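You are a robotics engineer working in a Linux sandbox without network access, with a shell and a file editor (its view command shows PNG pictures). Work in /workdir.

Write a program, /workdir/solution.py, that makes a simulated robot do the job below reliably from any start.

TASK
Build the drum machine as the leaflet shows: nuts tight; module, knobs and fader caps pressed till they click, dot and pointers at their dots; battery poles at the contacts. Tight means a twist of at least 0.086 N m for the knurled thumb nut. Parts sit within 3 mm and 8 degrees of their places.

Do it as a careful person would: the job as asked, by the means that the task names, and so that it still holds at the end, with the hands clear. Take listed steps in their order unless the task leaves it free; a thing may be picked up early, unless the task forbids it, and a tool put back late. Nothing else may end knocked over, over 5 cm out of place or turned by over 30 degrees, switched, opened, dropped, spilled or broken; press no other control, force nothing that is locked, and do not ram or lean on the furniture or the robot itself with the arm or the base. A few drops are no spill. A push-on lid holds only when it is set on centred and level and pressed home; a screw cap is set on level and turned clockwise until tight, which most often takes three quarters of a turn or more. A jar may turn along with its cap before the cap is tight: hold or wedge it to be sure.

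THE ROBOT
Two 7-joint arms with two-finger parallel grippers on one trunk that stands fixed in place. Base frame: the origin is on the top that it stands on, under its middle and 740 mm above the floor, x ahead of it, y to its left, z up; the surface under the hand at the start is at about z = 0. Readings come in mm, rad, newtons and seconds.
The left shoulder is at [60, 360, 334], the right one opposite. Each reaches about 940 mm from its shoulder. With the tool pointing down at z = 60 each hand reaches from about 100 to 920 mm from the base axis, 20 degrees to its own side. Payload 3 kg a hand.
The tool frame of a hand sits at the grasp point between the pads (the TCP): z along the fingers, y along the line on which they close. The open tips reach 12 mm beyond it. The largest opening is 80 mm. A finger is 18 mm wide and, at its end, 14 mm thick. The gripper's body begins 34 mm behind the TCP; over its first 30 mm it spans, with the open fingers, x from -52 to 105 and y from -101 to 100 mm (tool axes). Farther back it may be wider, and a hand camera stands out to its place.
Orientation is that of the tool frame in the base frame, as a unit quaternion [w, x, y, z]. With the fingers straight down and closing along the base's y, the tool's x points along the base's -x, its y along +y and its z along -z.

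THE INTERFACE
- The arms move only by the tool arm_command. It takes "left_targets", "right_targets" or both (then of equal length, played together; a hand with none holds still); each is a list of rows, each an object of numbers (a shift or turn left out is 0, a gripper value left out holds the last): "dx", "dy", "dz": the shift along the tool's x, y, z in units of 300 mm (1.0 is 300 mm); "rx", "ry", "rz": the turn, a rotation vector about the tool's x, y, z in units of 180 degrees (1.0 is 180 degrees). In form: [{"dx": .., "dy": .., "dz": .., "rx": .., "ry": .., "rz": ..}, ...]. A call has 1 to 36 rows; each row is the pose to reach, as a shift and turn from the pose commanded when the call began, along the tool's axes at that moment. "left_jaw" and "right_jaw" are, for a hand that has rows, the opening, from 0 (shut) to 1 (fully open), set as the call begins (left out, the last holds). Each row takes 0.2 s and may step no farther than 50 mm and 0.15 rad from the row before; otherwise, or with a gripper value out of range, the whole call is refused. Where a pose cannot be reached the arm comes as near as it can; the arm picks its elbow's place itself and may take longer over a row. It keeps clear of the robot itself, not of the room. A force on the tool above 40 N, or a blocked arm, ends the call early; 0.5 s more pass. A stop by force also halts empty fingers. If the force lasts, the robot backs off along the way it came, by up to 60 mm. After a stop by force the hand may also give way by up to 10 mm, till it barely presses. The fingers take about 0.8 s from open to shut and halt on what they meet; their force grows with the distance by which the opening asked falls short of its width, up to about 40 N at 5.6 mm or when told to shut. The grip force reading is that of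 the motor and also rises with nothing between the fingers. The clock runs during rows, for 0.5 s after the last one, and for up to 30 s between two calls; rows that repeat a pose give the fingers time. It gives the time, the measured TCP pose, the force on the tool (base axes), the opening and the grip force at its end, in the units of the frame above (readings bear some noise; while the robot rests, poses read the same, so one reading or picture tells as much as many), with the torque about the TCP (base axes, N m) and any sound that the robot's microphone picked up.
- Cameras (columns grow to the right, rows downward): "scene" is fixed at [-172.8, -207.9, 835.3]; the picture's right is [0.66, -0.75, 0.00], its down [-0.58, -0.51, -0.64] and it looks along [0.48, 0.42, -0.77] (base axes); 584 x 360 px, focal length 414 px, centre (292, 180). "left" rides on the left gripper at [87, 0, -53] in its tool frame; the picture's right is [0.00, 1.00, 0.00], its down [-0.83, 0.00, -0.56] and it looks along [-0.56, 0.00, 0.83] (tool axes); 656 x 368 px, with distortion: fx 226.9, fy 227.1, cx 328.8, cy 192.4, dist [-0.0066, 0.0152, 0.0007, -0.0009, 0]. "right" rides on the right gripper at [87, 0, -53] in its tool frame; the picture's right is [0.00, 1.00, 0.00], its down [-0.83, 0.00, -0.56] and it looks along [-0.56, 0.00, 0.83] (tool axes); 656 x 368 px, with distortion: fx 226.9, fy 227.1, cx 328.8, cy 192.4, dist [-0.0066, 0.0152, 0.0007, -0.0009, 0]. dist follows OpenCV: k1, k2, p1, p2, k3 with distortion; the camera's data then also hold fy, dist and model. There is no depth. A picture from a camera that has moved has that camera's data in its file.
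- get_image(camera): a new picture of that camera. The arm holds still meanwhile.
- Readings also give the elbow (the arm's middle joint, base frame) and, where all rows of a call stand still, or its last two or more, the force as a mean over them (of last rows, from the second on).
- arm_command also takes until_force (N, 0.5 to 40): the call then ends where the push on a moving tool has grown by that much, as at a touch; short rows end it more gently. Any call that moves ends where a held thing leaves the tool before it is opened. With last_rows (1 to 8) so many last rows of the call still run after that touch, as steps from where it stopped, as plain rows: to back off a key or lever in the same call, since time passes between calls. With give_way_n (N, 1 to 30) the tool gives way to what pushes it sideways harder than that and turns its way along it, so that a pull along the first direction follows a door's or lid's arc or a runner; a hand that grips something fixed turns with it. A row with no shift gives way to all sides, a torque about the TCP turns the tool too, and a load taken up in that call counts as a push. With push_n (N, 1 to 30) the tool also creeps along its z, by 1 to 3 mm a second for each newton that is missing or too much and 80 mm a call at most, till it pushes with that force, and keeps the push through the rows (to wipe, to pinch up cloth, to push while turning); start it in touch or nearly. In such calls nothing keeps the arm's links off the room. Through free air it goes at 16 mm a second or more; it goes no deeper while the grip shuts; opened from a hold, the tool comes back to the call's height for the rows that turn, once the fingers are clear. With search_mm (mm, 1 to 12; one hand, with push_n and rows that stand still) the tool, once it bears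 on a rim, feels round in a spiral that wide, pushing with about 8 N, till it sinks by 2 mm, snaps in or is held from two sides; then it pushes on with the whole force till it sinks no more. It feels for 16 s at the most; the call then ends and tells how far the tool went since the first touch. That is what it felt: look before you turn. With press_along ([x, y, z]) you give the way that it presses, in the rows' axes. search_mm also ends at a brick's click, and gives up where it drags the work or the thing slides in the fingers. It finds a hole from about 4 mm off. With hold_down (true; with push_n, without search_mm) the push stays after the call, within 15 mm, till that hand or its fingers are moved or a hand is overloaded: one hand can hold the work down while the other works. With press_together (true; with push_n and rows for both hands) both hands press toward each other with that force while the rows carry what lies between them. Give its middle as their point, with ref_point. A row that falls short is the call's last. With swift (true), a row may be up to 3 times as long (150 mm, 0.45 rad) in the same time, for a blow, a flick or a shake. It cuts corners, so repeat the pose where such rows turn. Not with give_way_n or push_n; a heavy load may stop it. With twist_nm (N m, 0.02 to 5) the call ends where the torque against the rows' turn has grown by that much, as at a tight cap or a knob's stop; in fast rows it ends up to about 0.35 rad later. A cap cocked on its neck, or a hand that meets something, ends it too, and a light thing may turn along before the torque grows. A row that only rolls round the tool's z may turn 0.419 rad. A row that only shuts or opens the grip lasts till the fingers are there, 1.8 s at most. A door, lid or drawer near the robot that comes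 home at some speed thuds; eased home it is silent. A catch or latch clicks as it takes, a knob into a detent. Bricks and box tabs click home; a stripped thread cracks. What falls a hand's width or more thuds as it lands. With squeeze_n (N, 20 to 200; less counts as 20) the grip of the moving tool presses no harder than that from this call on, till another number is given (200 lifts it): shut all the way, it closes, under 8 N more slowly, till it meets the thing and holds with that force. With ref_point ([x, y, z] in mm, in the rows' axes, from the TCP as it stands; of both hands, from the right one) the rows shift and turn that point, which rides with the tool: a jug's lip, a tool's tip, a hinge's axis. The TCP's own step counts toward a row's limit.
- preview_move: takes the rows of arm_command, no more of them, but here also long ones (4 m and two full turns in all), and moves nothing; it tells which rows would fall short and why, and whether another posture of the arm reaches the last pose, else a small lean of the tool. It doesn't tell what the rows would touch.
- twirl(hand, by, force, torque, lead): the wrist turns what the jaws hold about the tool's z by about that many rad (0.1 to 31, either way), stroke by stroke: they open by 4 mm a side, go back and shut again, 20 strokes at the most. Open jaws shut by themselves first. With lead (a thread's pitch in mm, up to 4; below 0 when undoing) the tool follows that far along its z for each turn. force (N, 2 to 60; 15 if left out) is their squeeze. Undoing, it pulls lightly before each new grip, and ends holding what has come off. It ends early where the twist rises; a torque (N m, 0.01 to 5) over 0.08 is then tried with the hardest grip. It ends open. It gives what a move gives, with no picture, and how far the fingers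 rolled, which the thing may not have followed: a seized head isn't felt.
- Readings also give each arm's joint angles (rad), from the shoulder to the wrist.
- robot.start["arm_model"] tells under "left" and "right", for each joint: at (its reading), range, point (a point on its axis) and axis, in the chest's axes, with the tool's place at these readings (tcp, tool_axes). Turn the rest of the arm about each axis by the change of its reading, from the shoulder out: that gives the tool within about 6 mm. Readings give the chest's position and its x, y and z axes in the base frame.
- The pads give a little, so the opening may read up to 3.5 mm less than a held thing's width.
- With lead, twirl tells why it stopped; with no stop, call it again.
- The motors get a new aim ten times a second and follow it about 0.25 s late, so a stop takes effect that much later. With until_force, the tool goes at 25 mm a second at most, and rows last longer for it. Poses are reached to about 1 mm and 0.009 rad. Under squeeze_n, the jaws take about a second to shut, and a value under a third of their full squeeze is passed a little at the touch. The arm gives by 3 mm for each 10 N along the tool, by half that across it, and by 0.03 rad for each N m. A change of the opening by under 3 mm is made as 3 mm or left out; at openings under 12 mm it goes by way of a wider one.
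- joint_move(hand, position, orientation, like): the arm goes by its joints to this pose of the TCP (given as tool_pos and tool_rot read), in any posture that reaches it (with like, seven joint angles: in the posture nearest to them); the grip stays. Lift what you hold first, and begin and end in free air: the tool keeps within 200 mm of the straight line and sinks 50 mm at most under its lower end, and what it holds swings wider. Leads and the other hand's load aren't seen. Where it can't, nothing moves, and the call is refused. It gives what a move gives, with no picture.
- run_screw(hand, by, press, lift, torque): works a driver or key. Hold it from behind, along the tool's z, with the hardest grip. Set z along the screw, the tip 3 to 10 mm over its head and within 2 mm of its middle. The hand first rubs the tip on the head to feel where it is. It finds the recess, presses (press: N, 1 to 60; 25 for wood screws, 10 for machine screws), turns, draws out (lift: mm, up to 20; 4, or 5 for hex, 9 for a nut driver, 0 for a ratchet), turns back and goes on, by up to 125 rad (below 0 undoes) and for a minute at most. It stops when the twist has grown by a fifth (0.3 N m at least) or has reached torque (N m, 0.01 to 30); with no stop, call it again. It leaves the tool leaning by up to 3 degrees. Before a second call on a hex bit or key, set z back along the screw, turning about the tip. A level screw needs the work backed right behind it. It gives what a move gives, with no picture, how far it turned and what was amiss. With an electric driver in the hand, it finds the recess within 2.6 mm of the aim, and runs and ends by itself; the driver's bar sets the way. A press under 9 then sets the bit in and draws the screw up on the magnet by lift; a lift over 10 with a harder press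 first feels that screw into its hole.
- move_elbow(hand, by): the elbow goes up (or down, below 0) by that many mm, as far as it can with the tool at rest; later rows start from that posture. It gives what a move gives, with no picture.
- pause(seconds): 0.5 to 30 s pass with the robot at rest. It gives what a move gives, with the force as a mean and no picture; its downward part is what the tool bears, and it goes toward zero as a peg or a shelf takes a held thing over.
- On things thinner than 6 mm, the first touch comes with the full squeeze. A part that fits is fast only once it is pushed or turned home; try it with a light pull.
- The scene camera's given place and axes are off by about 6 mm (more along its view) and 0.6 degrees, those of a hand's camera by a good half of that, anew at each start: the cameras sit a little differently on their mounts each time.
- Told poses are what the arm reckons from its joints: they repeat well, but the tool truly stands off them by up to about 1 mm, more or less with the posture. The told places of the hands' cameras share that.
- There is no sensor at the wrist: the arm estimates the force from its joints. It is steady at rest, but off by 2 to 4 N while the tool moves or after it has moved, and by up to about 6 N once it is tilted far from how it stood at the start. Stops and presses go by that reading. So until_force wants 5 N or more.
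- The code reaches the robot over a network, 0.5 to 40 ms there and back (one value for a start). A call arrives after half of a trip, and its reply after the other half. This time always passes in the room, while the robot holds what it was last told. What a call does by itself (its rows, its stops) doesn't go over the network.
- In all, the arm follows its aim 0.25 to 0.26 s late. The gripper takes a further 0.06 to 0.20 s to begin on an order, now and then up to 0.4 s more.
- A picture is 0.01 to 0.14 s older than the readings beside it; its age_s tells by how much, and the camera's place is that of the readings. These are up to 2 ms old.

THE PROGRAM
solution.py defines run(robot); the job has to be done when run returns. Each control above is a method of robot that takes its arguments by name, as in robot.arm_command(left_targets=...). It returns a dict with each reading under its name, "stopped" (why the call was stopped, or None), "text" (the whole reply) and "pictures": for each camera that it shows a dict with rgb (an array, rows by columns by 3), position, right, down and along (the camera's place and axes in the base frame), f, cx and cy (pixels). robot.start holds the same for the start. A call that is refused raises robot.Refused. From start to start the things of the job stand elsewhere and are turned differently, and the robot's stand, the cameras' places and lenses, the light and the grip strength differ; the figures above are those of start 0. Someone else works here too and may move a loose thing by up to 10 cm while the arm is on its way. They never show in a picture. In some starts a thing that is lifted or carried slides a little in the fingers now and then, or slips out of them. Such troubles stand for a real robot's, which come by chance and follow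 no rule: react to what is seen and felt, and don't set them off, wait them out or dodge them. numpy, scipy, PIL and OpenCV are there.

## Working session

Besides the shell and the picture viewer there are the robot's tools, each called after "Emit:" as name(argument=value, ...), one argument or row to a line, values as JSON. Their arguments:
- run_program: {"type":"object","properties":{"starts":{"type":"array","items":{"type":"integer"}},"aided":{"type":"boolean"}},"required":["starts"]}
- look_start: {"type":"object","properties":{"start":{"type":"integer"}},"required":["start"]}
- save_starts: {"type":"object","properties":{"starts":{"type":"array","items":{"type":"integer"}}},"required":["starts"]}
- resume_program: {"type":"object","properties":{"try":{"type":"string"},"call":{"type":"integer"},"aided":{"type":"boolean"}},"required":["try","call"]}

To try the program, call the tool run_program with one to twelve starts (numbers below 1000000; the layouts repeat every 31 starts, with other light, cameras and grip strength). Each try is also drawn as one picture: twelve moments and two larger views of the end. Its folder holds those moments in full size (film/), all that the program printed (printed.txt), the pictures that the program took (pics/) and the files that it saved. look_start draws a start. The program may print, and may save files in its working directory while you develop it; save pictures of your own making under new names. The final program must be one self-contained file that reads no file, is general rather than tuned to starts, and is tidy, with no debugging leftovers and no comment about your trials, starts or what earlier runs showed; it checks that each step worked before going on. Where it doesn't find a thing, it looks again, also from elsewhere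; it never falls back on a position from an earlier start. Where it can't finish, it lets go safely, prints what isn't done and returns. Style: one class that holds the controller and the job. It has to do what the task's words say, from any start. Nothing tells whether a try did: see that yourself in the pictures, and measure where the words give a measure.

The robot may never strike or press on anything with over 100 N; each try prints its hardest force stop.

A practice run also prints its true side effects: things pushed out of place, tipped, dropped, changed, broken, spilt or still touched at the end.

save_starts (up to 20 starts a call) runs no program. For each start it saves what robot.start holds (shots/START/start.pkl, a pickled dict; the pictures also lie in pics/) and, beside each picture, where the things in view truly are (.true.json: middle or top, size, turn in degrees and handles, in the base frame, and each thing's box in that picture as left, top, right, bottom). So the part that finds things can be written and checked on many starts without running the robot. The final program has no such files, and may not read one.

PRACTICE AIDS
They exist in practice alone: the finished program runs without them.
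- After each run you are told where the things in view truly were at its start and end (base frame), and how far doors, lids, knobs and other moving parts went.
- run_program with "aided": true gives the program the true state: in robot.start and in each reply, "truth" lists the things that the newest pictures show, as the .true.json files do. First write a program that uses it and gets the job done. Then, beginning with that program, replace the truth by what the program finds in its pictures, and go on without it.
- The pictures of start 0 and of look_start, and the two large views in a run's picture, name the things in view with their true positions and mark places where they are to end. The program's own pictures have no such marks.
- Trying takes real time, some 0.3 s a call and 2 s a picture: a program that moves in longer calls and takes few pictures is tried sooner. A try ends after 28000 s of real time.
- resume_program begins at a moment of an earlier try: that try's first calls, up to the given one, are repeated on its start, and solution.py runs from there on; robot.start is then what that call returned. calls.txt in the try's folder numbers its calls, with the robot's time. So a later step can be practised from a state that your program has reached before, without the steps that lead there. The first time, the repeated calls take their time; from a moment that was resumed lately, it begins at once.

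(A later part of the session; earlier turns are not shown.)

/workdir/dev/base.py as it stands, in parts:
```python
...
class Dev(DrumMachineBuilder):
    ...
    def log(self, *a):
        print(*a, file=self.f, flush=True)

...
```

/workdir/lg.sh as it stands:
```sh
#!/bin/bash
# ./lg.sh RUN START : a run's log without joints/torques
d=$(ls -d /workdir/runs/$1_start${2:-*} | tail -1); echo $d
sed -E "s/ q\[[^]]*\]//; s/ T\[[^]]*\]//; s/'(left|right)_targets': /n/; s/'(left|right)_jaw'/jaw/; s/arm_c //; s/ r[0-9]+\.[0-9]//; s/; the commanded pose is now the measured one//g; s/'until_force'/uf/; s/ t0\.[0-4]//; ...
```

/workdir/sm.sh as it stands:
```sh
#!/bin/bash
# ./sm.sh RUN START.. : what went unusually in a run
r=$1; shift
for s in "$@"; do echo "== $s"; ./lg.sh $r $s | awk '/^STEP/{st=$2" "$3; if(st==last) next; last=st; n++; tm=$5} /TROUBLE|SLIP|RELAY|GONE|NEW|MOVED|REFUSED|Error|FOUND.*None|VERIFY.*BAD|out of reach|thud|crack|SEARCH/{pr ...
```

Emit:
run_program(
  starts=[204,206,209,195,210,190,192,208],
  aided=true,
)

```text
start 204: the program ran to its end; ended at 1202 s after 685 calls; force stops 0; side effects: none; picture: runs/047_start204/film.png
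truly, at the start (base frame, mm): drum machine case middle [270.0, 85.0, 26.0], turned -90.0 degrees; square battery middle [451.0, 396.0, 9.0], turned 178.0 degrees; red drum pad middle [60.0, -123.0, 9.0], turned 53.0 degrees; blue drum pad middle [544.0, -241.0, 9.0], turned 167.0 degrees; yellow drum pad middle [96.0, 124.0, 9.0], turned -151.0 degrees; blue drum pad middle [339.0, -240.0, 9.0], turned 31.0 degrees; yellow drum pad middle [313.0, -109.0, 9.0], turned -108.0 degrees; red drum pad middle [414.0, 11.0, 9.0], turned 99.0 degrees; face plate middle [267.0, 401.0, 9.0], turned 93.0 degrees; sound module middle [441.0, 128.0, 8.0], turned 119.0 degrees; knurled thumb nut middle [83.0, -66.0, 6.0], turned 57.0 degrees; knurled thumb nut middle [249.0, -188.0, 6.0], turned -18.0 degrees; knurled thumb nut middle [152.0, -156.0, 6.0], turned 4.0 degrees; knurled thumb nut middle [186.0, -96.0, 6.0], turned 134.0 degrees; black pointer knob middle [377.0, -81.0, 9.0], turned 46.0 degrees; teal pointer knob middle [440.0, -163.0, 9.0], turned 123.0 degrees
truly, at the end (base frame, mm): drum machine case middle [269.0, 86.0, 26.0], turned -91.0 degrees; red drum pad middle [206.0, 130.0, 37.0], turned 179.0 degrees; blue drum pad middle [252.0, 130.0, 37.0], turned 179.0 degrees; yellow drum pad middle [252.0, 87.0, 37.0], turned -91.0 degrees; blue drum pad middle [206.0, 87.0, 37.0], turned -1.0 degrees; yellow drum pad middle [205.0, 44.0, 37.0], turned -90.0 degrees; red drum pad middle [251.0, 44.0, 37.0], turned 179.0 degrees; face plate middle [270.0, 87.0, 45.0], turned -91.0 degrees; knurled thumb nut middle [195.0, 179.0, 45.0], turned -87.0 degrees; knurled thumb nut middle [343.0, -6.0, 45.0], turned -13.0 degrees; knurled thumb nut middle [193.0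, -5.0, 45.0], turned 76.0 degrees; knurled thumb nut middle [345.0, 178.0, 45.0], turned -159.0 degrees; black pointer knob middle [338.0, 140.0, 49.0], turned -91.0 degrees; teal pointer knob middle [338.0, 104.0, 49.0], turned -91.0 degrees; black pointer knob middle [337.0, 68.0, 49.0], turned -92.0 degrees; teal pointer knob middle [337.0, 32.0, 49.0], turned -93.0 degrees

start 206: the program ran to its end; ended at 1015 s after 552 calls; force stops 0; side effects: none; picture: runs/047_start206/film.png
truly, at the start (base frame, mm): drum machine case middle [276.0, 21.0, 26.0], turned -177.0 degrees; square battery middle [475.0, 206.0, 9.0], turned 110.0 degrees; red drum pad middle [168.0, -211.0, 9.0], turned 89.0 degrees; blue drum pad middle [555.0, -331.0, 9.0], turned -57.0 degrees; yellow drum pad middle [215.0, -155.0, 9.0], turned 173.0 degrees; blue drum pad middle [251.0, -279.0, 9.0], turned -127.0 degrees; yellow drum pad middle [476.0, -271.0, 9.0], turned -95.0 degrees; red drum pad middle [449.0, 73.0, 9.0], turned 112.0 degrees; face plate middle [322.0, 308.0, 9.0], turned 6.0 degrees; sound module middle [556.0, 283.0, 8.0], turned 173.0 degrees; knurled thumb nut middle [327.0, -264.0, 6.0], turned 4.0 degrees; knurled thumb nut middle [387.0, -220.0, 6.0], turned 102.0 degrees; knurled thumb nut middle [421.0, -268.0, 6.0], turned -57.0 degrees; knurled thumb nut middle [197.0, -358.0, 6.0], turned 107.0 degrees; black pointer knob middle [391.0, -118.0, 9.0], turned 143.0 degrees; teal pointer knob middle [330.0, -352.0, 9.0], turned -19.0 degrees
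truly, at the end (base frame, mm): drum machine case middle [275.0, 21.0, 26.0], turned -177.0 degrees; red drum pad middle [314.0, 87.0, 37.0], turned 93.0 degrees; blue drum pad middle [271.0, 85.0, 37.0], turned 3.0 degrees; yellow drum pad middle [274.0, 39.0, 37.0], turned -87.0 degrees; blue drum pad middle [317.0, 41.0, 37.0], turned -87.0 degrees; yellow drum pad middle [229.0, 82.0, 37.0], turned -87.0 degrees; red drum pad middle [231.0, 36.0, 37.0], turned 93.0 degrees; face plate middle [275.0, 21.0, 45.0], turned -177.0 degrees; knurled thumb nut middle [187.0, -59.0, 45.0], turned -18.0 degrees; knurled thumb nut middle [179.0, 91.0, 45.0], turned -155.0 degrees; knurled thumb nut middle [371.0, -49.0, 45.0], turned -50.0 degrees; knurled thumb nut middle [362.0, 101.0, 45.0], turned -153.0 degrees; black pointer knob middle [332.0, -44.0, 49.0], turned -179.0 degrees; teal pointer knob middle [224.0, -50.0, 49.0], turned -179.0 degrees; black pointer knob middle [260.0, -48.0, 49.0], turned -174.0 degrees; teal pointer knob middle [296.0, -46.0, 49.0], turned -174.0 degrees

start 209: the program ran to its end; ended at 1134 s after 604 calls; force stops 0; side effects: none; picture: runs/047_start209/film.png
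truly, at the start (base frame, mm): drum machine case middle [294.0, 64.0, 26.0], turned -89.0 degrees; square battery middle [459.0, 199.0, 9.0], turned -169.0 degrees; red drum pad middle [279.0, -139.0, 9.0], turned -32.0 degrees; blue drum pad middle [351.0, -166.0, 9.0], turned -23.0 degrees; yellow drum pad middle [263.0, -273.0, 9.0], turned -98.0 degrees; blue drum pad middle [182.0, -237.0, 9.0], turned -105.0 degrees; yellow drum pad middle [484.0, -207.0, 9.0], turned 51.0 degrees; red drum pad middle [129.0, -67.0, 9.0], turned -171.0 degrees; face plate middle [275.0, 400.0, 9.0], turned -66.0 degrees; sound module middle [458.0, 353.0, 8.0], turned -177.0 degrees; knurled thumb nut middle [154.0, 51.0, 6.0], turned 173.0 degrees; knurled thumb nut middle [414.0, -178.0, 6.0], turned 145.0 degrees; knurled thumb nut middle [620.0, -165.0, 6.0], turned 95.0 degrees; knurled thumb nut middle [142.0, -113.0, 6.0], turned 171.0 degrees; black pointer knob middle [341.0, -106.0, 9.0], turned -89.0 degrees; teal pointer knob middle [368.0, -277.0, 9.0], turned -2.0 degrees
truly, at the end (base frame, mm): drum machine case middle [293.0, 65.0, 26.0], turned -89.0 degrees; red drum pad middle [275.0, 22.0, 37.0], turned 0.0 degrees; blue drum pad middle [275.0, 108.0, 37.0], turned 0.0 degrees; yellow drum pad middle [229.0, 21.0, 37.0], turned -90.0 degrees; blue drum pad middle [229.0, 64.0, 37.0], turned -89.0 degrees; yellow drum pad middle [275.0, 65.0, 37.0], turned 91.0 degrees; red drum pad middle [229.0, 107.0, 37.0], turned -179.0 degrees; face plate middle [293.0, 64.0, 45.0], turned -90.0 degrees; knurled thumb nut middle [369.0, -27.0, 45.0], turned 2.0 degrees; knurled thumb nut middle [219.0, -28.0, 45.0], turned 127.0 degrees; knurled thumb nut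 middle [217.0, 156.0, 45.0], turned -145.0 degrees; knurled thumb nut middle [367.0, 157.0, 45.0], turned -178.0 degrees; black pointer knob middle [361.0, 47.0, 49.0], turned -87.0 degrees; teal pointer knob middle [361.0, 11.0, 49.0], turned -86.0 degrees; black pointer knob middle [360.0, 119.0, 49.0], turned -89.0 degrees; teal pointer knob middle [361.0, 83.0, 49.0], turned -91.0 degrees

start 195: the program ran to its end; ended at 1358 s after 788 calls; force stops 0; side effects: none; picture: runs/047_start195/film.png
truly, at the start (base frame, mm): drum machine case middle [209.0, 112.0, 26.0], turned -148.0 degrees; square battery middle [422.0, 185.0, 9.0], turned 164.0 degrees; red drum pad middle [280.0, -73.0, 9.0], turned -117.0 degrees; blue drum pad middle [381.0, -237.0, 9.0], turned 146.0 degrees; yellow drum pad middle [220.0, -171.0, 9.0], turned 123.0 degrees; blue drum pad middle [410.0, -23.0, 9.0], turned 33.0 degrees; yellow drum pad middle [108.0, -91.0, 9.0], turned 40.0 degrees; red drum pad middle [416.0, 103.0, 9.0], turned -23.0 degrees; face plate middle [253.0, 414.0, 9.0], turned -128.0 degrees; sound module middle [470.0, 370.0, 8.0], turned -143.0 degrees; knurled thumb nut middle [500.0, -261.0, 6.0], turned -118.0 degrees; knurled thumb nut middle [254.0, -270.0, 6.0], turned 23.0 degrees; knurled thumb nut middle [165.0, -202.0, 6.0], turned -30.0 degrees; knurled thumb nut middle [587.0, -115.0, 6.0], turned 64.0 degrees; black pointer knob middle [299.0, -143.0, 9.0], turned -57.0 degrees; teal pointer knob middle [446.0, -79.0, 9.0], turned -73.0 degrees
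truly, at the end (base frame, mm): drum machine case middle [209.0, 111.0, 26.0], turned -149.0 degrees; red drum pad middle [212.0, 189.0, 37.0], turned -59.0 degrees; blue drum pad middle [175.0, 166.0, 37.0], turned -149.0 degrees; yellow drum pad middle [199.0, 127.0, 37.0], turned 121.0 degrees; blue drum pad middle [236.0, 149.0, 37.0], turned 31.0 degrees; yellow drum pad middle [139.0, 144.0, 37.0], turned 121.0 degrees; red drum pad middle [163.0, 105.0, 37.0], turned 31.0 degrees; face plate middle [208.0, 112.0, 45.0], turned -149.0 degrees; knurled thumb nut middle [326.0, 95.0, 45.0], turned -140.0 degrees; knurled thumb nut middle [168.0, 0.0, 45.0], turned 56.0 degrees; knurled thumb nut middle [91.0, 128.0, 45.0], turned 101.0 degrees; knurled thumb nut middle [249.0, 223.0, 45.0], turned 102.0 degrees; black pointer knob middle [290.0, 81.0, 49.0], turned -146.0 degrees; teal pointer knob middle [259.0, 62.0, 49.0], turned -150.0 degrees; black pointer knob middle [228.0, 44.0, 49.0], turned -149.0 degrees; teal pointer knob middle [197.0, 25.0, 49.0], turned -148.0 degrees

start 210: the program ran to its end; ended at 1541 s after 899 calls; force stops 0; side effects: none; picture: runs/047_start210/film.png
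truly, at the start (base frame, mm): drum machine case middle [295.0, 320.0, 26.0], turned -111.0 degrees; square battery middle [484.0, 619.0, 9.0], turned -43.0 degrees; red drum pad middle [111.0, -58.0, 9.0], turned 54.0 degrees; blue drum pad middle [84.0, 167.0, 9.0], turned -123.0 degrees; yellow drum pad middle [226.0, 43.0, 9.0], turned -116.0 degrees; blue drum pad middle [489.0, 204.0, 9.0], turned -89.0 degrees; yellow drum pad middle [519.0, -3.0, 9.0], turned 99.0 degrees; red drum pad middle [285.0, 121.0, 9.0], turned 34.0 degrees; face plate middle [217.0, 617.0, 9.0], turned -38.0 degrees; sound module middle [455.0, 332.0, 8.0], turned -110.0 degrees; knurled thumb nut middle [433.0, -90.0, 6.0], turned -85.0 degrees; knurled thumb nut middle [242.0, -30.0, 6.0], turned -14.0 degrees; knurled thumb nut middle [354.0, -70.0, 6.0], turned -32.0 degrees; knurled thumb nut middle [257.0, -83.0, 6.0], turned 56.0 degrees; black pointer knob middle [355.0, 132.0, 9.0], turned -66.0 degrees; teal pointer knob middle [321.0, -23.0, 9.0], turned -85.0 degrees
truly, at the end (base frame, mm): drum machine case middle [295.0, 322.0, 26.0], turned -112.0 degrees; red drum pad middle [262.0, 289.0, 37.0], turned 68.0 degrees; blue drum pad middle [294.0, 369.0, 37.0], turned 158.0 degrees; yellow drum pad middle [278.0, 329.0, 37.0], turned -112.0 degrees; blue drum pad middle [236.0, 346.0, 37.0], turned 68.0 degrees; yellow drum pad middle [219.0, 306.0, 37.0], turned -112.0 degrees; red drum pad middle [252.0, 386.0, 37.0], turned 68.0 degrees; face plate middle [295.0, 322.0, 45.0], turned -112.0 degrees; knurled thumb nut middle [260.0, 436.0, 45.0], turned -166.0 degrees; knurled thumb nut middle [399.0, 380.0, 45.0], turned 90.0 degrees; knurled thumb nut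 middle [330.0, 209.0, 45.0], turned -48.0 degrees; knurled thumb nut middle [191.0, 265.0, 45.0], turned 104.0 degrees; black pointer knob middle [378.0, 347.0, 49.0], turned -109.0 degrees; teal pointer knob middle [338.0, 247.0, 49.0], turned -111.0 degrees; black pointer knob middle [351.0, 280.0, 49.0], turned -108.0 degrees; teal pointer knob middle [365.0, 313.0, 49.0], turned -113.0 degrees

start 190: the program ran to its end; ended at 1682 s after 990 calls; force stops 0; side effects: none; picture: runs/047_start190/film.png
truly, at the start (base frame, mm): drum machine case middle [270.0, 88.0, 26.0], turned -172.0 degrees; square battery middle [437.0, 1.0, 9.0], turned 78.0 degrees; red drum pad middle [264.0, -168.0, 9.0], turned -47.0 degrees; blue drum pad middle [213.0, -261.0, 9.0], turned 173.0 degrees; yellow drum pad middle [333.0, -274.0, 9.0], turned 108.0 degrees; blue drum pad middle [236.0, -61.0, 9.0], turned -136.0 degrees; yellow drum pad middle [457.0, -88.0, 9.0], turned 179.0 degrees; face plate middle [284.0, 375.0, 9.0], turned -139.0 degrees; sound module middle [462.0, 438.0, 8.0], turned 120.0 degrees; knurled thumb nut middle [523.0, -252.0, 6.0], turned -16.0 degrees; knurled thumb nut middle [347.0, -169.0, 6.0], turned 88.0 degrees; black pointer knob middle [335.0, -116.0, 9.0], turned 5.0 degrees; teal pointer knob middle [441.0, -194.0, 9.0], turned -66.0 degrees; black pointer knob middle [400.0, -160.0, 9.0], turned -63.0 degrees; teal pointer knob middle [524.0, -180.0, 9.0], turned -94.0 degrees; fader cap middle [486.0, 40.0, 7.0], turned 124.0 degrees
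truly, at the end (base frame, mm): drum machine case middle [270.0, 90.0, 26.0], turned -172.0 degrees; red drum pad middle [225.0, 101.0, 37.0], turned 8.0 degrees; blue drum pad middle [261.0, 153.0, 37.0], turned -82.0 degrees; yellow drum pad middle [219.0, 147.0, 37.0], turned -172.0 degrees; blue drum pad middle [310.0, 114.0, 37.0], turned -82.0 degrees; yellow drum pad middle [267.0, 108.0, 37.0], turned -172.0 degrees; red drum pad middle [303.0, 159.0, 37.0], turned 98.0 degrees; face plate middle [271.0, 89.0, 45.0], turned -172.0 degrees; knurled thumb nut middle [372.0, 28.0, 45.0], turned 88.0 degrees; knurled thumb nut middle [351.0, 177.0, 45.0], turned -91.0 degrees; knurled thumb nut middle [168.0, 151.0, 45.0], turned 116.0 degrees; black pointer knob middle [333.0, 30.0, 49.0], turned -175.0 degrees; teal pointer knob middle [298.0, 25.0, 49.0], turned -176.0 degrees; black pointer knob middle [262.0, 20.0, 49.0], turned -175.0 degrees; fader cap middle [355.0, 114.0, 47.0], turned -172.0 degrees

start 192: the program ran to its end; ended at 1242 s after 660 calls; force stops 0; side effects: none; picture: runs/047_start192/film.png
truly, at the start (base frame, mm): drum machine case middle [231.0, 91.0, 26.0], turned 4.0 degrees; square battery middle [567.0, 396.0, 9.0], turned 139.0 degrees; red drum pad middle [137.0, -128.0, 9.0], turned 112.0 degrees; blue drum pad middle [177.0, -301.0, 9.0], turned -71.0 degrees; yellow drum pad middle [174.0, -195.0, 9.0], turned -161.0 degrees; blue drum pad middle [233.0, -103.0, 9.0], turned 148.0 degrees; yellow drum pad middle [314.0, -72.0, 9.0], turned 168.0 degrees; red drum pad middle [326.0, -261.0, 9.0], turned 63.0 degrees; face plate middle [361.0, 446.0, 9.0], turned 148.0 degrees; sound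 module middle [484.0, 111.0, 8.0], turned 28.0 degrees; knurled thumb nut middle [427.0, 217.0, 6.0], turned -93.0 degrees; knurled thumb nut middle [306.0, 248.0, 6.0], turned 63.0 degrees; knurled thumb nut middle [301.0, -207.0, 6.0], turned 47.0 degrees; knurled thumb nut middle [421.0, 119.0, 6.0], turned -149.0 degrees; black pointer knob middle [288.0, -129.0, 9.0], turned -122.0 degrees; teal pointer knob middle [398.0, -200.0, 9.0], turned 126.0 degrees
truly, at the end (base frame, mm): drum machine case middle [231.0, 91.0, 26.0], turned 4.0 degrees; red drum pad middle [275.0, 76.0, 37.0], turned -86.0 degrees; blue drum pad middle [236.0, 27.0, 37.0], turned 4.0 degrees; yellow drum pad middle [278.0, 30.0, 37.0], turned -176.0 degrees; blue drum pad middle [189.0, 69.0, 37.0], turned -176.0 degrees; yellow drum pad middle [232.0, 73.0, 37.0], turned 94.0 degrees; red drum pad middle [193.0, 23.0, 37.0], turned 5.0 degrees; face plate middle [231.0, 91.0, 45.0], turned 4.0 degrees; knurled thumb nut middle [317.0, 172.0, 45.0], turned -109.0 degrees; knurled thumb nut middle [328.0, 23.0, 45.0], turned 21.0 degrees; knurled thumb nut middle [145.0, 9.0, 45.0], turned 21.0 degrees; knurled thumb nut middle [133.0, 158.0, 45.0], turned -134.0 degrees; black pointer knob middle [244.0, 160.0, 49.0], turned 5.0 degrees; teal pointer knob middle [279.0, 162.0, 49.0], turned 5.0 degrees; black pointer knob middle [172.0, 154.0, 49.0], turned 3.0 degrees; teal pointer knob middle [208.0, 157.0, 49.0], turned 4.0 degrees

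start 208: the program ran to its end; ended at 1172 s after 612 calls; force stops 0; side effects: none; picture: runs/047_start208/film.png
truly, at the start (base frame, mm): drum machine case middle [271.0, 127.0, 26.0], turned -157.0 degrees; square battery middle [459.0, 143.0, 9.0], turned -174.0 degrees; red drum pad middle [315.0, -118.0, 9.0], turned -99.0 degrees; blue drum pad middle [122.0, -221.0, 9.0], turned -140.0 degrees; yellow drum pad middle [129.0, -65.0, 9.0], turned -178.0 degrees; blue drum pad middle [276.0, -234.0, 9.0], turned 179.0 degrees; yellow drum pad middle [423.0, -279.0, 9.0], turned -146.0 degrees; red drum pad middle [584.0, -236.0, 9.0], turned 105.0 degrees; face plate middle [345.0, 423.0, 9.0], turned -37.0 degrees; sound module middle [600.0, 364.0, 8.0], turned 126.0 degrees; knurled thumb nut middle [228.0, -141.0, 6.0], turned -169.0 degrees; knurled thumb nut middle [459.0, 3.0, 6.0], turned 16.0 degrees; knurled thumb nut middle [225.0, -224.0, 6.0], turned 165.0 degrees; knurled thumb nut middle [487.0, -225.0, 6.0], turned 56.0 degrees; black pointer knob middle [235.0, -56.0, 9.0], turned 62.0 degrees; teal pointer knob middle [410.0, -45.0, 9.0], turned -30.0 degrees
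truly, at the end (base frame, mm): drum machine case middle [271.0, 127.0, 26.0], turned -157.0 degrees; red drum pad middle [224.0, 126.0, 37.0], turned -67.0 degrees; blue drum pad middle [245.0, 185.0, 37.0], turned -66.0 degrees; yellow drum pad middle [264.0, 143.0, 37.0], turned -157.0 degrees; blue drum pad middle [303.0, 160.0, 37.0], turned -67.0 degrees; yellow drum pad middle [206.0, 168.0, 37.0], turned -157.0 degrees; red drum pad middle [285.0, 202.0, 37.0], turned -157.0 degrees; face plate middle [271.0, 126.0, 45.0], turned -157.0 degrees; knurled thumb nut middle [216.0, 21.0, 45.0], turned -172.0 degrees; knurled thumb nut middle [385.0, 94.0, 45.0], turned 15.0 degrees; knurled thumb nut middle [325.0, 232.0, 45.0], turned -119.0 degrees; knurled thumb nut middle [156.0, 159.0, 45.0], turned 157.0 degrees; black pointer knob middle [347.0, 86.0, 49.0], turned -154.0 degrees; teal pointer knob middle [314.0, 71.0, 49.0], turned -156.0 degrees; black pointer knob middle [281.0, 57.0, 49.0], turned -157.0 degrees; teal pointer knob middle [248.0, 43.0, 49.0], turned -158.0 degrees
```

```bash
cd /workdir; W=150 ./sm.sh 047 204 206 209 195 210 190 192 208 | grep -v 'MOVED\|RELAY\|REFUSED joint' | sed -E 's/@.*//' | uniq -c; for s in 204 206 209 195 210 190 192 208; do echo $s $(cat runs/047_start$s/printed.txt | head -3); done
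```

```text
      1 == 204
      1 [6 pad] TROUBLE attempt the left hand did not arrive: stopped in row 2 (left hand): the arm was blocked (arm near the robot's body) 
      1 last step 18 cap t1150 real time 1941 cpu 65 calls 645
      1 == 206
      1 [0 module] TROUBLE attempt the fingers did not shut on the module 
      1 [0 module] GONE module purple [556.77 282.74]
      1 [0 module] NEW module purple [588.92 373.49] 0.9
      1 [7 pad] TROUBLE attempt the pad does not sit right 
      1 last step 18 cap t979 real time 1664 cpu 53 calls 551
      1 == 209
      1 last step 18 cap t1073 real time 1874 cpu 57 calls 600
      1 == 195
      1 [2 pad] TROUBLE attempt the fingers did not shut on the pad 
      1 [2 pad] GONE pad blue [410.08 -22.28]
      1 [2 pad] NEW pad blue [389.28 33.28] 0.65
      1 [7 pad] NEW knob black [96.36 -119.53] 0.66
      1 [7 pad] GONE knob black [96.36 -119.53]
      1 last step 18 cap t1305 real time 2189 cpu 74 calls 786
      1 == 210
      1 [1 battery] NEW battery orange [395.8 103.89] 0.8
      1 [2 pad] GONE battery orange [395.8 103.89]
      1 [3 pad] TROUBLE attempt the pad does not sit right 
      1 [3 pad]  REFUSED arm_command {n3} the pad slipped out of the fingers
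      1 [3 pad] TROUBLE attempt the pad slipped out of the fingers 
      1 [3 pad] SLIP pad from [221.07 306.63] at [221.6 308.2 88.1]
      1 [3 pad] SEARCH ('pad', 'yellow') [('right', np.float64(290.6), np.float64(237.4), 300.0)]
      2 [12 nut] TROUBLE attempt the left hand did not arrive: stopped in row 8 (left hand): the arm was blocked (arm near the robot's body) 
      1 last step 18 cap t1492 real time 2339 cpu 105 calls 886
      1 == 190
      1 [1 battery] TROUBLE attempt the fingers did not shut on the battery 
      1 [1 battery] GONE battery orange [437.83 -0.27]
      1 [1 battery] NEW battery orange [487.34 -31.56] 0.79
      1 [4 pad] TROUBLE attempt the left hand did not arrive: stopped in row 2 (left hand): the arm was blocked (arm near the robot's body) 
      1 [6 pad] TROUBLE attempt the pad does not sit right 
      1 [8 plate] TROUBLE attempt the plate does not go into its seat 
      1 [8 plate] TROUBLE attempt the plate has to be taken anew 
      1 [8 plate] TROUBLE attempt the plate does not go into its seat 
      1 [8 plate] TROUBLE attempt the plate has to be taken anew 
      1 [8 plate] TROUBLE attempt the plate does not go into its seat 
      1 [8 plate] TROUBLE attempt the plate has to be taken anew 
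      1 [8 plate] TROUBLE attempt the plate does not go into its seat 
      1 [8 plate] TROUBLE attempt the plate has to be taken anew 
      1 [8 plate] TROUBLE attempt the plate does not go into its seat 
      1 [8 plate] TROUBLE attempt the plate has to be taken anew 
      1 [8 plate] TROUBLE attempt the plate does not go into its seat 
      1 [8 plate] TROUBLE attempt the plate has to be taken anew 
      1 [8 plate] TROUBLE attempt the plate does not go into its seat 
      1 [8 plate] TROUBLE attempt the plate has to be taken anew 
      1 [8 plate] TROUBLE attempt the plate does not go into its seat 
      1 [8 plate] TROUBLE attempt the plate has to be taken anew 
      1 [8 plate] TROUBLE attempt the plate does not go into its seat 
      1 [8 plate] TROUBLE attempt the plate has to be taken anew 
      1 [8 plate] TROUBLE attempt the plate does not go into its seat 
      1 [8 plate] TROUBLE attempt the plate has to be taken anew 
      1 last step 18 cap t1641 real time 2531 cpu 104 calls 967
      1 == 192
      1 [6 pad]  #216 l {n2} -> [246.9 -285.3 143.2] y38.1 F[1.3, -0.4, -0.7] w32.9 g0.1 t336 left hand out of reach, approached as far as the arm can: row 2 
      1 [6 pad] TROUBLE attempt neither hand can bring the pad to its seat 
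      1 [12 nut] TROUBLE attempt the wrist has no room to turn the nut 
      1 last step 18 cap t1210 real time 2015 cpu 65 calls 656
      1 == 208
      1 [8 plate] SEARCH ('plate', 'cream') ()
      1 last step 18 cap t1135 real time 1923 cpu 72 calls 605
204
206
209
195
210
190
192
208
```

```bash
cd /workdir && ./lg.sh 047 190 | awk '/^STEP 6 /{f=1} /^STEP 7 /{f=0} f' | tail -52 | cut -c1-150
```

```text
 #251 pic 57 right verify pad
 fit 2 3 [269.94 89.18 0. ] y-172.0 d [-0.03 0.15 0. 0. 0. -0.03] 202 0.91
 fit 1 6 [270.03 88.99 -0.37] y-172.0 d [0.1 -0.19 -0.37 -0.06 0.03 0.03] 157 0.91
 fit 1 3 [261.12 152.48 33.25] y-172.0 d [-0.01 0.09 -0.82 -0. -0. -0.02] 47 0.73
 ONSEAT pad [-0.01 0.09 5.68 -0. -0. -0.02]
 #252 joint r {} -> [261. 152.6 115.5] y-0.1 F[-0.8, -0.6, 2.5] w32.8 g0.0 t411
 #253 r {n1} -> [261.1 152.6 115.3] y-0.0 F[-0.9, -0.7, 2.4] w32.8 g0.0 t411
 #254 pic 58 right verify pad
 #255 joint r {} -> [261.1 152.5 115. ] y180.0 F[-1.6, 0.1, 1.1] w32.8 g0.1 t416
 #256 r {n1} -> [261. 152.4 114.9] y179.9 F[-1.6, 0.1, 1.0] w32.8 g0.1 t417
 #257 pic 59 right verify pad
 fit 2 3 [270.09 89.24 0. ] y-172.0 d [0.06 0.26 0. 0. 0. -0.02] 194 0.85
 fit 1 6 [270.2 89.1 -0.24] y-172.0 d [0.11 -0.14 -0.24 -0.03 0.01 0.06] 153 0.91
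 fit 1 3 [261.25 153.18 34.14] y-170.8 d [0. 0.2 -0.09 0. 0. 1.13] 46 0.72
 ONSEAT pad [0. 0.7 6.41 0. 0. 1.13]
 TRUTH drum machine case [270.0, 89.0, 26.0] -172.0 0 [0.0, 52.0]
 TRUTH blue drum pad [265.0, 152.0, 40.0] -82.0 9 [28.0, 51.0]
TROUBLE attempt the pad does not sit right @ ['_verify', '_verify', '_misgive']
STEP 6 pad blue t417 real 502 call 257
REGRIP
 #258 joint r {} -> [261.4 153.1 97.9] y8.1 F[-1.7, -0.8, 1.2] w32.8 g0.1 t422
 #259 r {n1} -> [261.5 153. 97.9] y8.1 F[-1.7, -0.8, 1.3] w32.8 g0.1 t423
 #260 pic 60 right regrip pad
 fit 2 3 [270.03 88.88 0. ] y-171.9 d [-0.16 -0.22 0. 0. 0. 0.01] 197 0.9
 fit 1 6 [270.02 88.91 0.01] y-172.0 d [-0.01 0.03 0.01 -0.08 0. -0.02] 153 0.89
 fit 1 3 [261.07 152.43 33.9 ] y-171.9 d [-0.02 0.11 -0.53 0. 0. 0.03] 47 0.73
 ONSEAT pad [-0.02 0.11 5.97 0. 0. 0.03]
 #261 r {uf: 12, n3, jaw: 35.0} -> [261.2 152.7 57.5] y8.1 F[-1.5, 0.9, 2.7] w35.6 g0.0 t425
 #262 r {'squeeze_n': 200, n1, jaw: 0.0} -> [261. 152. 56.4] y8.1 F[-2.2, -2.1, 3.3] w27.2 g45.1 t426
 #263 pic 61 right grasp pad
 fit 1 2 [263.31 152.24 30.95] y-171.9 d [0.7 0.11 -0.95 0. 0. 0. ] 16 0.53
 HELD [2.33 -0.05 25.45] y-179.9
 #264 r {n4} -> [261.2 152.2 97.5] y8.1 F[-0.2, 0.3, 0.3] w27.2 g45.2 t428
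 #265 joint r {} -> [259. 152.7 100.4] y8.1 F[0.2, 0.0, 1.2] w27.2 g45.0 t428
 #266 r {n1} -> [259.1 152.7 100.4] y8.1 F[0.1, 0.1, 1.2] w27.2 g45.8 t429
 #267 pic 62 right seat pad
 fit 1 2 [261.41 152.99 74.59] y-171.9 d [0. -0. 0.14 0. 0. 0. ] 16 0.53
 HOLD pad [0. -0. -0.36 -0. -0. -0. ] True
 fit 2 3 [270.34 88.92 0. ] y-172.1 d [0.31 0.01 0. 0. 0. -0.09] 197 0.87
 fit 1 6 [270.31 88.98 0.06] y-172.1 d [-0.02 0.06 0.06 -0.06 0.01 -0.01] 162 0.86
 #268 r {uf: 12, n3} -> [258.9 152.5 65.5] y8.1 F[-0.8, -0.4, 1.1] w27.2 g44.8 t432
 #269 r {uf: 9, n4} -> [259.1 152.9 58.7] y8.1 F[-0.3, -0.6, 1.6] w27.2 g45.0 t433
 INSERTED pad foot-rest -0.6 off [-0.08 0.75 4.9 0.1 0. 0.13]
 #270 r {n1, jaw: 32.2} -> [259.1 152.9 58.7] y8.1 F[-0.5, -0.6, 1.9] w32.4 g0.1 t434
 #271 r {n3} -> [258.8 152.2 97.1] y8.1 F[-2.2, 0.4, -0.3] w32.4 g0.1 t436
 #272 pic 63 right verify pad
 fit 2 3 [269.97 89.08 0. ] y-172.1 d [-0.35 0.1 0. 0. 0. 0.01] 188 0.85
 fit 1 6 [270.04 88.91 -0.31] y-172.0 d [0.08 -0.17 -0.31 -0.05 -0. 0.04] 153 0.89
 fit 1 3 [261.13 152.44 27.53] y-172.8 d [-0.02 0.12 -1.11 0. -0. -0.84] 64 1.0
 ONSEAT pad [-0.02 0.12 -0.11 0. -0. -0.84]
 TRUTH drum machine case [270.0, 89.0, 26.0] -172.0 0 [0.0, 52.0]
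 TRUTH blue drum pad [261.0, 152.0, 37.0] -82.0 0 [28.0, 46.0]
```

```bash
cd /workdir && ./lg.sh 047 190 | awk '/^STEP 8 /{f=1} /^STEP 9 /{f=0} f' > tmp/l.txt; grep -n 'INSERTED\|HOLD\|HELD\|TRUTH' tmp/l.txt | cut -c1-150 | head -50; sed -n 1,38p tmp/l.txt | cut -c1-150
```

```text
18: HELD [0.81 29.6 17.49] y-179.9
34: HOLD plate [2.72 0.51 -0.2 2.32 -16.7 0.24] True
47: HOLD plate [0. -0.12 -0.22 -0.01 -0.08 -0.09] True
52: INSERTED plate foot-rest 10.9 off [0.39 -0.11 10.65 0.38 0.23 0.17]
85: HELD [0.25 29.91 17.34] y179.9
100: HOLD plate [0.16 -0.21 0. -0.03 -0.05 -0.01] True
104: INSERTED plate foot-rest 10.8 off [-0.12 0.5 10.64 0.35 0.21 -0.05]
137: HELD [0.66 29.75 17.75] y-179.8
152: HOLD plate [-0.05 -0.39 0.28 -0.04 0.09 0.03] True
161: INSERTED plate foot-rest 11.1 off [-0.02 0.23 10.97 0.22 0.39 -0.05]
194: HELD [-0.47 29.59 17.41] y180.0
209: HOLD plate [0.21 0.03 -0.14 -0.02 0.07 0.04] True
213: INSERTED plate foot-rest 10.4 off [0.12 0.38 10.2 0.23 0.52 -0.11]
246: HELD [0.21 29.6 17.89] y179.9
261: HOLD plate [0.09 0.22 0.13 0.03 -0.03 0.06] True
266: INSERTED plate foot-rest 11.0 off [-0.24 0.55 10.89 0.28 0.15 -0.01]
299: HELD [-0.1 29.44 17.62] y179.8
314: HOLD plate [0.11 0.06 -0.27 0.06 0.1 -0.13] True
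318: INSERTED plate foot-rest 10.8 off [0.47 0.14 10.77 0.08 0.13 -0.08]
351: HELD [0.16 29.57 17.5 ] y180.0
366: HOLD plate [-0.15 0.09 -0.14 0.02 0.05 0.07] True
374: INSERTED plate foot-rest 10.9 off [0.22 0.35 10.83 0.16 0.03 -0.02]
407: HELD [0.28 29.76 17.72] y180.0
422: HOLD plate [-0.05 0. 0.42 -0.05 -0. -0.02] True
426: INSERTED plate foot-rest 10.9 off [0.3 -0.03 10.81 0.23 0.08 0.07]
459: HELD [0.38 29.53 17.82] y-180.0
474: HOLD plate [0.01 0.1 0.24 -0.07 0.02 0.07] True
478: INSERTED plate foot-rest 10.9 off [-0.11 0.34 10.78 0.35 -0.13 0.2 ]
511: HELD [-0.08 29.37 17.81] y-179.9
526: HOLD plate [0.22 0.37 0.3 -0.11 0.02 -0.1 ] True
532: INSERTED plate foot-rest 10.1 off [0.44 0.57 9.91 0.27 0.35 -0.13]
565: HELD [0.41 29.33 17.77] y-179.9
580: HOLD plate [-0.34 0.25 -0.05 0.05 0.01 0.03] True
585: INSERTED plate foot-rest 0.1 off [-0.24 -0.43 0.05 0.1 -0.02 -0.22]
591: TRUTH drum machine case [270.0, 88.0, 26.0] -172.0 0 [0.0, 52.0]
592: TRUTH face plate [271.0, 88.0, 45.0] -172.0 0 [36.0, 54.0]
STEP 8 plate cream t494 real 633 call 307
 #308 joint r {} -> [274.5 61.1 93.2] y7.7 F[-1.9, -1.0, -0.3] w32.4 g0.0 t496
 #309 r {n1} -> [273.8 60.6 92.9] y7.7 F[-2.1, -1.6, -0.3] w32.4 g0.0 t497
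 #310 pic 71 right verify pad
 fit 2 3 [270.1 89.4 0. ] y-171.9 d [-0.02 0.03 0. 0. 0. 0.09] 150 0.85
 fit 1 6 [270.12 89.38 0.01] y-171.9 d [0.01 -0.02 0.01 -0.02 -0.02 -0.01] 117 0.83
 HOVER right [284.28 375.84 0. ] y-138.6 grip [0. 29. 17.5] y180.0 t0.0 w 30 cost 0.6
 #311 joint l {} -> [285.3 736.9 713.8] y54.5 t5.5 F[-0.6, 0.0, 1.5] w35.6 g0.2 t499
 #312 joint r {} -> [304.2 326.3 93.4] y37.3 F[-1.4, -1.5, 1.0] w32.4 g0.0 t502
 #313 r {n1} -> [304. 353.9 93.2] y41.3 F[-0.6, -0.7, 1.6] w32.4 g0.0 t502
 #314 r {n1} -> [303.7 353.5 92.6] y41.2 F[-0.2, -1.0, 1.8] w32.4 g0.2 t503
 #315 pic 72 right hover plate
 fit 1 6 [283.81 375.78 0.31] y-138.8 d [-0.47 -0.06 0.31 -0.1 -0.01 -0.21] 368 1.0
 #316 r {uf: 12, n4, jaw: 29.8} -> [302.2 353.8 17.6] y41.2 F[-1.7, -0.9, 1.2] w29.2 g0.1 t507
 #317 r {'squeeze_n': 200, n1, jaw: 0.0} -> [302.2 353.8 17.7] y41.2 F[-1.5, -0.7, 1.3] w17.6 g45.2 t508
 #318 pic 73 right grasp plate
 fit 1 6 [283.33 376.61 0.2 ] y-138.9 d [-0.24 0.55 -0.11 0.05 0.03 -0. ] 291 1.0
 HELD [0.81 29.6 17.49] y-179.9
 #319 r {n2} -> [303.7 354. 92.2] y41.3 F[1.5, -1.7, -2.8] w17.6 g45.0 t509
 #320 r {n4} -> [374.2 284. 138.2] y41.2 F[-2.5, 0.1, -2.1] w17.6 g44.7 t510
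 #321 joint l {} -> [317. 787.7 673.2] y54.5 t6.6 F[-1.3, -1.0, 4.4] w35.6 g0.1 t513
 #322 joint r {} -> [373.8 283.6 181.3] y41.2 t0.5 F[-1.7, -0.8, -2.4] w17.6 g45.2 t514
 #323 joint r {} -> [273.5 59.5 137.4] y8.3 F[-1.1, 1.1, -2.1] w17.6 g44.6 t516
 #324 joint r {} -> [274. 59.9 93.8] y8.3 t0.7 F[-1.3, 0.0, 3.4] w17.6 g45.0 t517
 #325 r {n1} -> [273.6 59.7 93.6] y8.3 t0.6 F[-1.4, 0.1, 2.7] w17.6 g44.3 t518
 #326 pic 74 right seat plate
 fit 1 6 [276.68 89.84 78.94] y-172.5 t32.1 d [-1.94 -0.46 0.22 0.55 -2.6 -0.65] 21 0.07
 fit 1 6 [272.76 89.55 75.84] y-171.6 t16.3 d [-3.17 -0.35 -1.49 -0.59 3.09 0.19] 240 0.86
 fit 1 6 [272.76 89.56 75.83] y-171.6 t16.3 d [-0.28 0.07 -0.6 0.87 -6.78 0.22] 239 0.86
 fit 1 6 [268.55 90.63 74.45] y-170.9 t1.0 d [-1.48 1.59 -1.59 0.99 0.08 0.92] 64 0.22
 fit 1 6 [265.28 87.92 75.1 ] y-174.3 t8.8 d [-1.73 -0.69 -1.08 0.45 -1.68 -2.46] 19 0.06
 fit 1 6 [266.63 87.56 76.08] y-170.7 t19.9 d [2.57 -0.63 -0.78 0.3 -0.61 1.08] 18 0.06
 fit 1 6 [261.7 87.37 78.35] y-172.4 t30.6 d [0.43 -0.41 0.31 -0.16 0.05 -0.61] 21 0.07
 HOLD plate [2.72 0.51 -0.2 2.32 -16.7 0.24] True
 #327 joint r {} -> [273.1 59.4 137.9] y8.3 t0.6 F[-0.5, -0.9, -1.6] w17.6 g44.5 t519
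 #328 joint r {} -> [287.1 61.7 137.9] y7.9 t16.9 F[-1.1, -1.2, -0.9] w17.6 g44.9 t520
 #329 joint r {} -> [286.9 61.5 92.9] y7.7 t16.8 F[-0.7, -0.7, 0.4] w17.6 g44.9 t521
 #330 r {n1} -> [286.8 61.4 93.1] y7.9 t16.8 F[-0.5, -0.7, 0.2] w17.6 g45.3 t522
```

```bash
cd /workdir && f(){ ./lg.sh 047 $1 | awk -v a="^STEP $2 " '$0~a{f=1} f{print} f&&/TROUBLE attempt the pad does not sit/{exit}' | tac | awk '{print} /pic .* hover pad/{exit}' | tac | grep -v 'joint\|fit 2 3' | cut -c1-140 | head -${3:-24}; echo; }; f 190 6; f 206 7; f 210 3; ./lg.sh 047 206 | grep -B1 'pad does not sit' | head -1;  ./lg.sh 047 210 | grep -B1 'pad does not sit' | head -1
```

```text
 #238 pic 54 right hover pad
MOVED pad yellow [338.61 -276.03] [330.67 -274.77]
 fit 1 3 [399.05 -260.06 0. ] y84.3 d [0.15 0.1 0. 0. 0. 1.27] 60 0.94
 #239 r {uf: 12, n4, jaw: 42.0} -> [398.5 -259.9 22.9] y-95.7 F[-1.0, -1.1, 1.3] w42.4 g0.0 t397
 #240 r {'squeeze_n': 200, n1, jaw: 0.0} -> [398.4 -259.9 22.8] y-95.7 F[-1.7, -0.8, 0.3] w27.6 g44.9 t398
 #241 pic 55 right grasp pad
 fit 1 2 [398.59 -258.79 2.12] y84.3 d [-0.01 -0.02 -0.04 0. 0. 0. ] 26 0.87
 HELD [-1.12 0.08 20.68] y-179.9
 #242 r {n2} -> [398.9 -260.6 98. ] y-95.7 F[-0.5, -1.2, 0.8] w27.6 g45.1 t399
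 #245 r {n1} -> [262.4 152.6 95.5] y8.1 F[-0.3, 0.0, 0.9] w27.6 g45.0 t404
 #246 pic 56 right seat pad
 fit 1 2 [261.32 151.97 75.86] y-171.9 d [-0. 0. 0.54 0. 0. 0. ] 9 0.31
 HOLD pad [0. 0. 0. 0. 0. 0.] False
 fit 1 6 [269.97 89.03 -0.13] y-172.0 d [0.03 -0.05 -0.13 -0.03 0.02 0.04] 168 0.89
 #247 r {uf: 12, n3} -> [262.2 152.2 60.7] y8.1 F[-0.9, -0.6, 1.4] w27.6 g45.0 t406
 #248 r {uf: 9, n4} -> [262.1 152.4 54.4] y8.1 F[-1.5, -1.5, 2.8] w27.6 g44.6 t407
 INSERTED pad foot-rest 0.4 off [-0.08 -0.1 5.88 -0.14 0.07 0.07]
 #249 r {n1, jaw: 32.6} -> [262.2 152.5 53.3] y8.1 F[-2.3, -1.5, 1.1] w32.8 g0.1 t408
 #250 r {n4} -> [261.8 152.6 96.9] y8.1 F[-1.7, -1.7, 0.5] w32.8 g0.1 t410
 #251 pic 57 right verify pad
 fit 1 6 [270.03 88.99 -0.37] y-172.0 d [0.1 -0.19 -0.37 -0.06 0.03 0.03] 157 0.91
 fit 1 3 [261.12 152.48 33.25] y-172.0 d [-0.01 0.09 -0.82 -0. -0. -0.02] 47 0.73
 ONSEAT pad [-0.01 0.09 5.68 -0. -0. -0.02]
 #253 r {n1} -> [261.1 152.6 115.3] y-0.0 F[-0.9, -0.7, 2.4] w32.8 g0.0 t411

 #189 pic 49 right hover pad
 fit 1 3 [475.36 -270.86 0. ] y84.7 d [-0.4 0.39 0. 0. 0. 1.69] 64 1.0
 #190 r {uf: 12, n4, jaw: 42.0} -> [475.2 -271.4 23.2] y-5.5 F[-0.2, 0.2, 2.0] w41.6 g0.1 t282 
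 #191 r {'squeeze_n': 200, n1, jaw: 0.0} -> [475.2 -271.4 23. ] y-5.5 F[-0.4, 0.8, 2.0] w27.8 g36.8 t283 
 #192 pic 50 right grasp pad
 fit 1 2 [474.64 -270.76 1.27] y84.7 d [0.02 -0.01 -0.03 0. 0. 0. ] 18 0.6
 HELD [-0.59 -0.62 21.73] y-90.2
 #193 r {n2} -> [475.3 -270.7 97.7] y-5.5 F[0.3, 0.5, -1.0] w27.8 g36.0 t284 
 #196 r {n1} -> [230.7 82.3 95.9] y2.7 F[1.3, 0.4, 0.6] w27.8 g35.8 t288 
 #197 pic 51 right seat pad
 fit 1 2 [230.06 82.86 74.46] y92.9 d [0. -0. 0.3 0. 0. 0. ] 16 0.55
 HOLD pad [0. -0. 0. 0. -0. -0.] True
 fit 1 6 [275.84 21.7 0.06] y-177.2 d [0.1 0.01 0.06 -0.01 0. -0.09] 136 0.88
 #198 r {uf: 12, n3} -> [230.6 82.2 61.9] y2.7 F[0.6, 1.7, 2.5] w27.6 g36.2 t290 
 #199 r {uf: 9, n4} -> [230.8 82.7 54.6] y2.7 F[1.1, 0.5, 3.6] w27.6 g35.9 t291 
 INSERTED pad foot-rest -0.7 off [0.39 -0.27 4.82 0.03 -0.02 0.14]
 #200 r {n1, jaw: 32.6} -> [230.8 82.7 54.6] y2.7 F[-0.5, 1.9, 0.5] w32.8 g0.1 t292 
 #201 r {n4} -> [230.6 82.4 96.7] y2.7 F[0.4, 1.1, -1.5] w32.8 g0.1 t294 
 #202 pic 52 right verify pad
 fit 1 6 [275.71 21.28 0.04] y-177.0 d [0.18 -0.02 0.04 -0.03 -0.01 -0.03] 131 0.9
 fit 1 3 [229.37 82.92 33.55] y-177.9 d [0. -0.01 -0.96 0. -0. -0.91] 44 0.69
 ONSEAT pad [0. -0.01 5.54 0. -0. -0.91]
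 #204 r {n1} -> [229.5 83.1 114.6] y0.1 F[0.2, 0.6, -1.2] w32.8 g0.0 t296 
 #205 pic 53 right verify pad

 #165 pic 38 right hover pad
MOVED pad yellow [521.5 -8.66] [519.63 -0.98]
 fit 1 3 [519.56 -1.76 0. ] y9.6 d [-0.07 0.22 0. 0. 0. -1.36] 64 1.0
 #166 r {uf: 12, n4, jaw: 42.0} -> [519.7 -1.7 22.9] y99.7 F[2.0, -0.9, -2.8] w41.8 g0.0 t274 
 #167 r {'squeeze_n': 200, n1, jaw: 0.0} -> [519.8 -1.7 23. ] y99.7 F[2.0, -0.8, -2.6] w27.7 g36.1 t276 
 #168 pic 39 right grasp pad
 fit 1 2 [519.81 -2.04 0.5 ] y9.6 d [0.01 -0.05 0.08 0. 0. 0. ] 17 0.57
 HELD [0.05 0.34 22.5 ] y90.0
 #169 r {n2} -> [519.6 -2.2 97.8] y99.7 F[0.8, 0.4, -1.4] w27.7 g35.7 t276 
 #173 r {n2} -> [220.6 304.7 97. ] y159.3 F[0.7, 1.5, -1.0] w27.7 g36.5 t281 
 #174 r {n1} -> [220.6 304.7 96.9] y159.3 F[0.7, 1.5, -1.0] w27.7 g35.7 t282 
 #175 pic 40 right seat pad
 fit 1 2 [220.66 304.14 74.11] y69.2 d [0. 0. 0.21 0. 0. 0. ] 19 0.63
 HOLD pad [-0.18 -0.47 -0.29 -0. -0. -0. ] True
 fit 1 6 [296.02 321.66 0.21] y-110.8 d [0.02 -0.08 0.21 0.01 0.05 0.21] 115 0.85
 #176 r {uf: 12, n3} -> [221. 305.4 63.1] y159.3 F[0.0, 0.2, -2.4] w27.7 g36.0 t284 
 #177 r {uf: 9, n3} -> [220.8 305.5 59. ] y159.3 F[0.1, -0.8, -1.9] w27.7 g36.1 t285 
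 INSERTED pad foot-rest 2.4 off [-0.05 0.7 7.93 0.17 0.1 0.04]
 #178 r {n1, jaw: 32.7} -> [220.8 305.6 59.2] y159.3 F[0.0, -1.2, -1.5] w32.8 g0.0 t286 
 #179 r {n3} -> [220.7 304.9 97. ] y159.3 F[0.8, 1.6, -2.3] w32.8 g0.1 t287 
 #180 pic 41 right verify pad
 fit 1 6 [295.81 321.88 0.06] y-110.8 d [-0.07 -0.04 0.06 0.03 0.02 0.17] 104 0.84
 fit 1 3 [221.37 306.16 30.85] y-120.3 d [-0.05 -0.14 -0.22 0. -0. 2.57] 30 0.47
 ONSEAT pad [0.65 1.73 2.78 -0. 0.01 -9.43]

 TRUTH yellow drum pad [234.0, 83.0, 40.0] -88.0 9 [28.0, 51.0]
 TRUTH yellow drum pad [221.0, 307.0, 40.0] 159.0 9 [28.0, 51.0]
```

```bash
cd /workdir && cat > tmp/t103.py <<'E'
import re,glob,subprocess,collections,numpy as np
np.set_printoptions(precision=2,suppress=True,linewidth=200)
D=collections.defaultdict(list); P=[]
num=lambda s:[float(x) for x in re.findall(r'-?\d+\.?\d*(?:e-?\d+)?',s)]
for d in sorted(glob.glob('runs/04[1267]_start*')):
    L=open(d+'/log.txt').read().split('\n')
    tag=None; last=None; held=None; hold=None
    for i,l in enumerate(L):
        m=re.search(r'pic \d+ \w+ (\w+) (\w+)',l)
        if m: tag=m.groups()
        if 'HELD' in l and tag[0]=='grasp':
            f=num(L[i-1].split('fit')[1]) if 'fit' in L[i-1] else None
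            held=num(l)
            if f and f[4]<10 and ' t' not in l.split(']')[1]: D[tag[1]].append((f[4],f[-1])); gz=f[4]; gs=f[-1]
        if 'INSERTED pad' in l: ins=num(l); first=True
        if 'ONSEAT pad' in l and first and 'None' not in l:
            first=False; P.append((d[5:],gz,gs,ins[0],*ins[1:3],*num(l)))
for k,v in D.items():
    v=np.array(v); print(k,len(v),'z',np.percentile(v[:,0],[0,10,50,90,100]),'share',np.percentile(v[:,1],[0,10,50]))
print(len(P))
for p in P:
    if p[8]>2: print(p[0],np.array(p[1:]))
a=np.array([p[1:] for p in P]); print('ok ones: gz',np.percentile(a[a[:,7]<2,0],[10,50,75,90,100]))
E
python3 tmp/t103.py
```

```text
Traceback (most recent call last):
  File "/workdir/tmp/t103.py", line 17, in <module>
    first=False; P.append((d[5:],gz,gs,ins[0],*ins[1:3],*num(l)))
                                 ^^
NameError: name 'gz' is not defined
```

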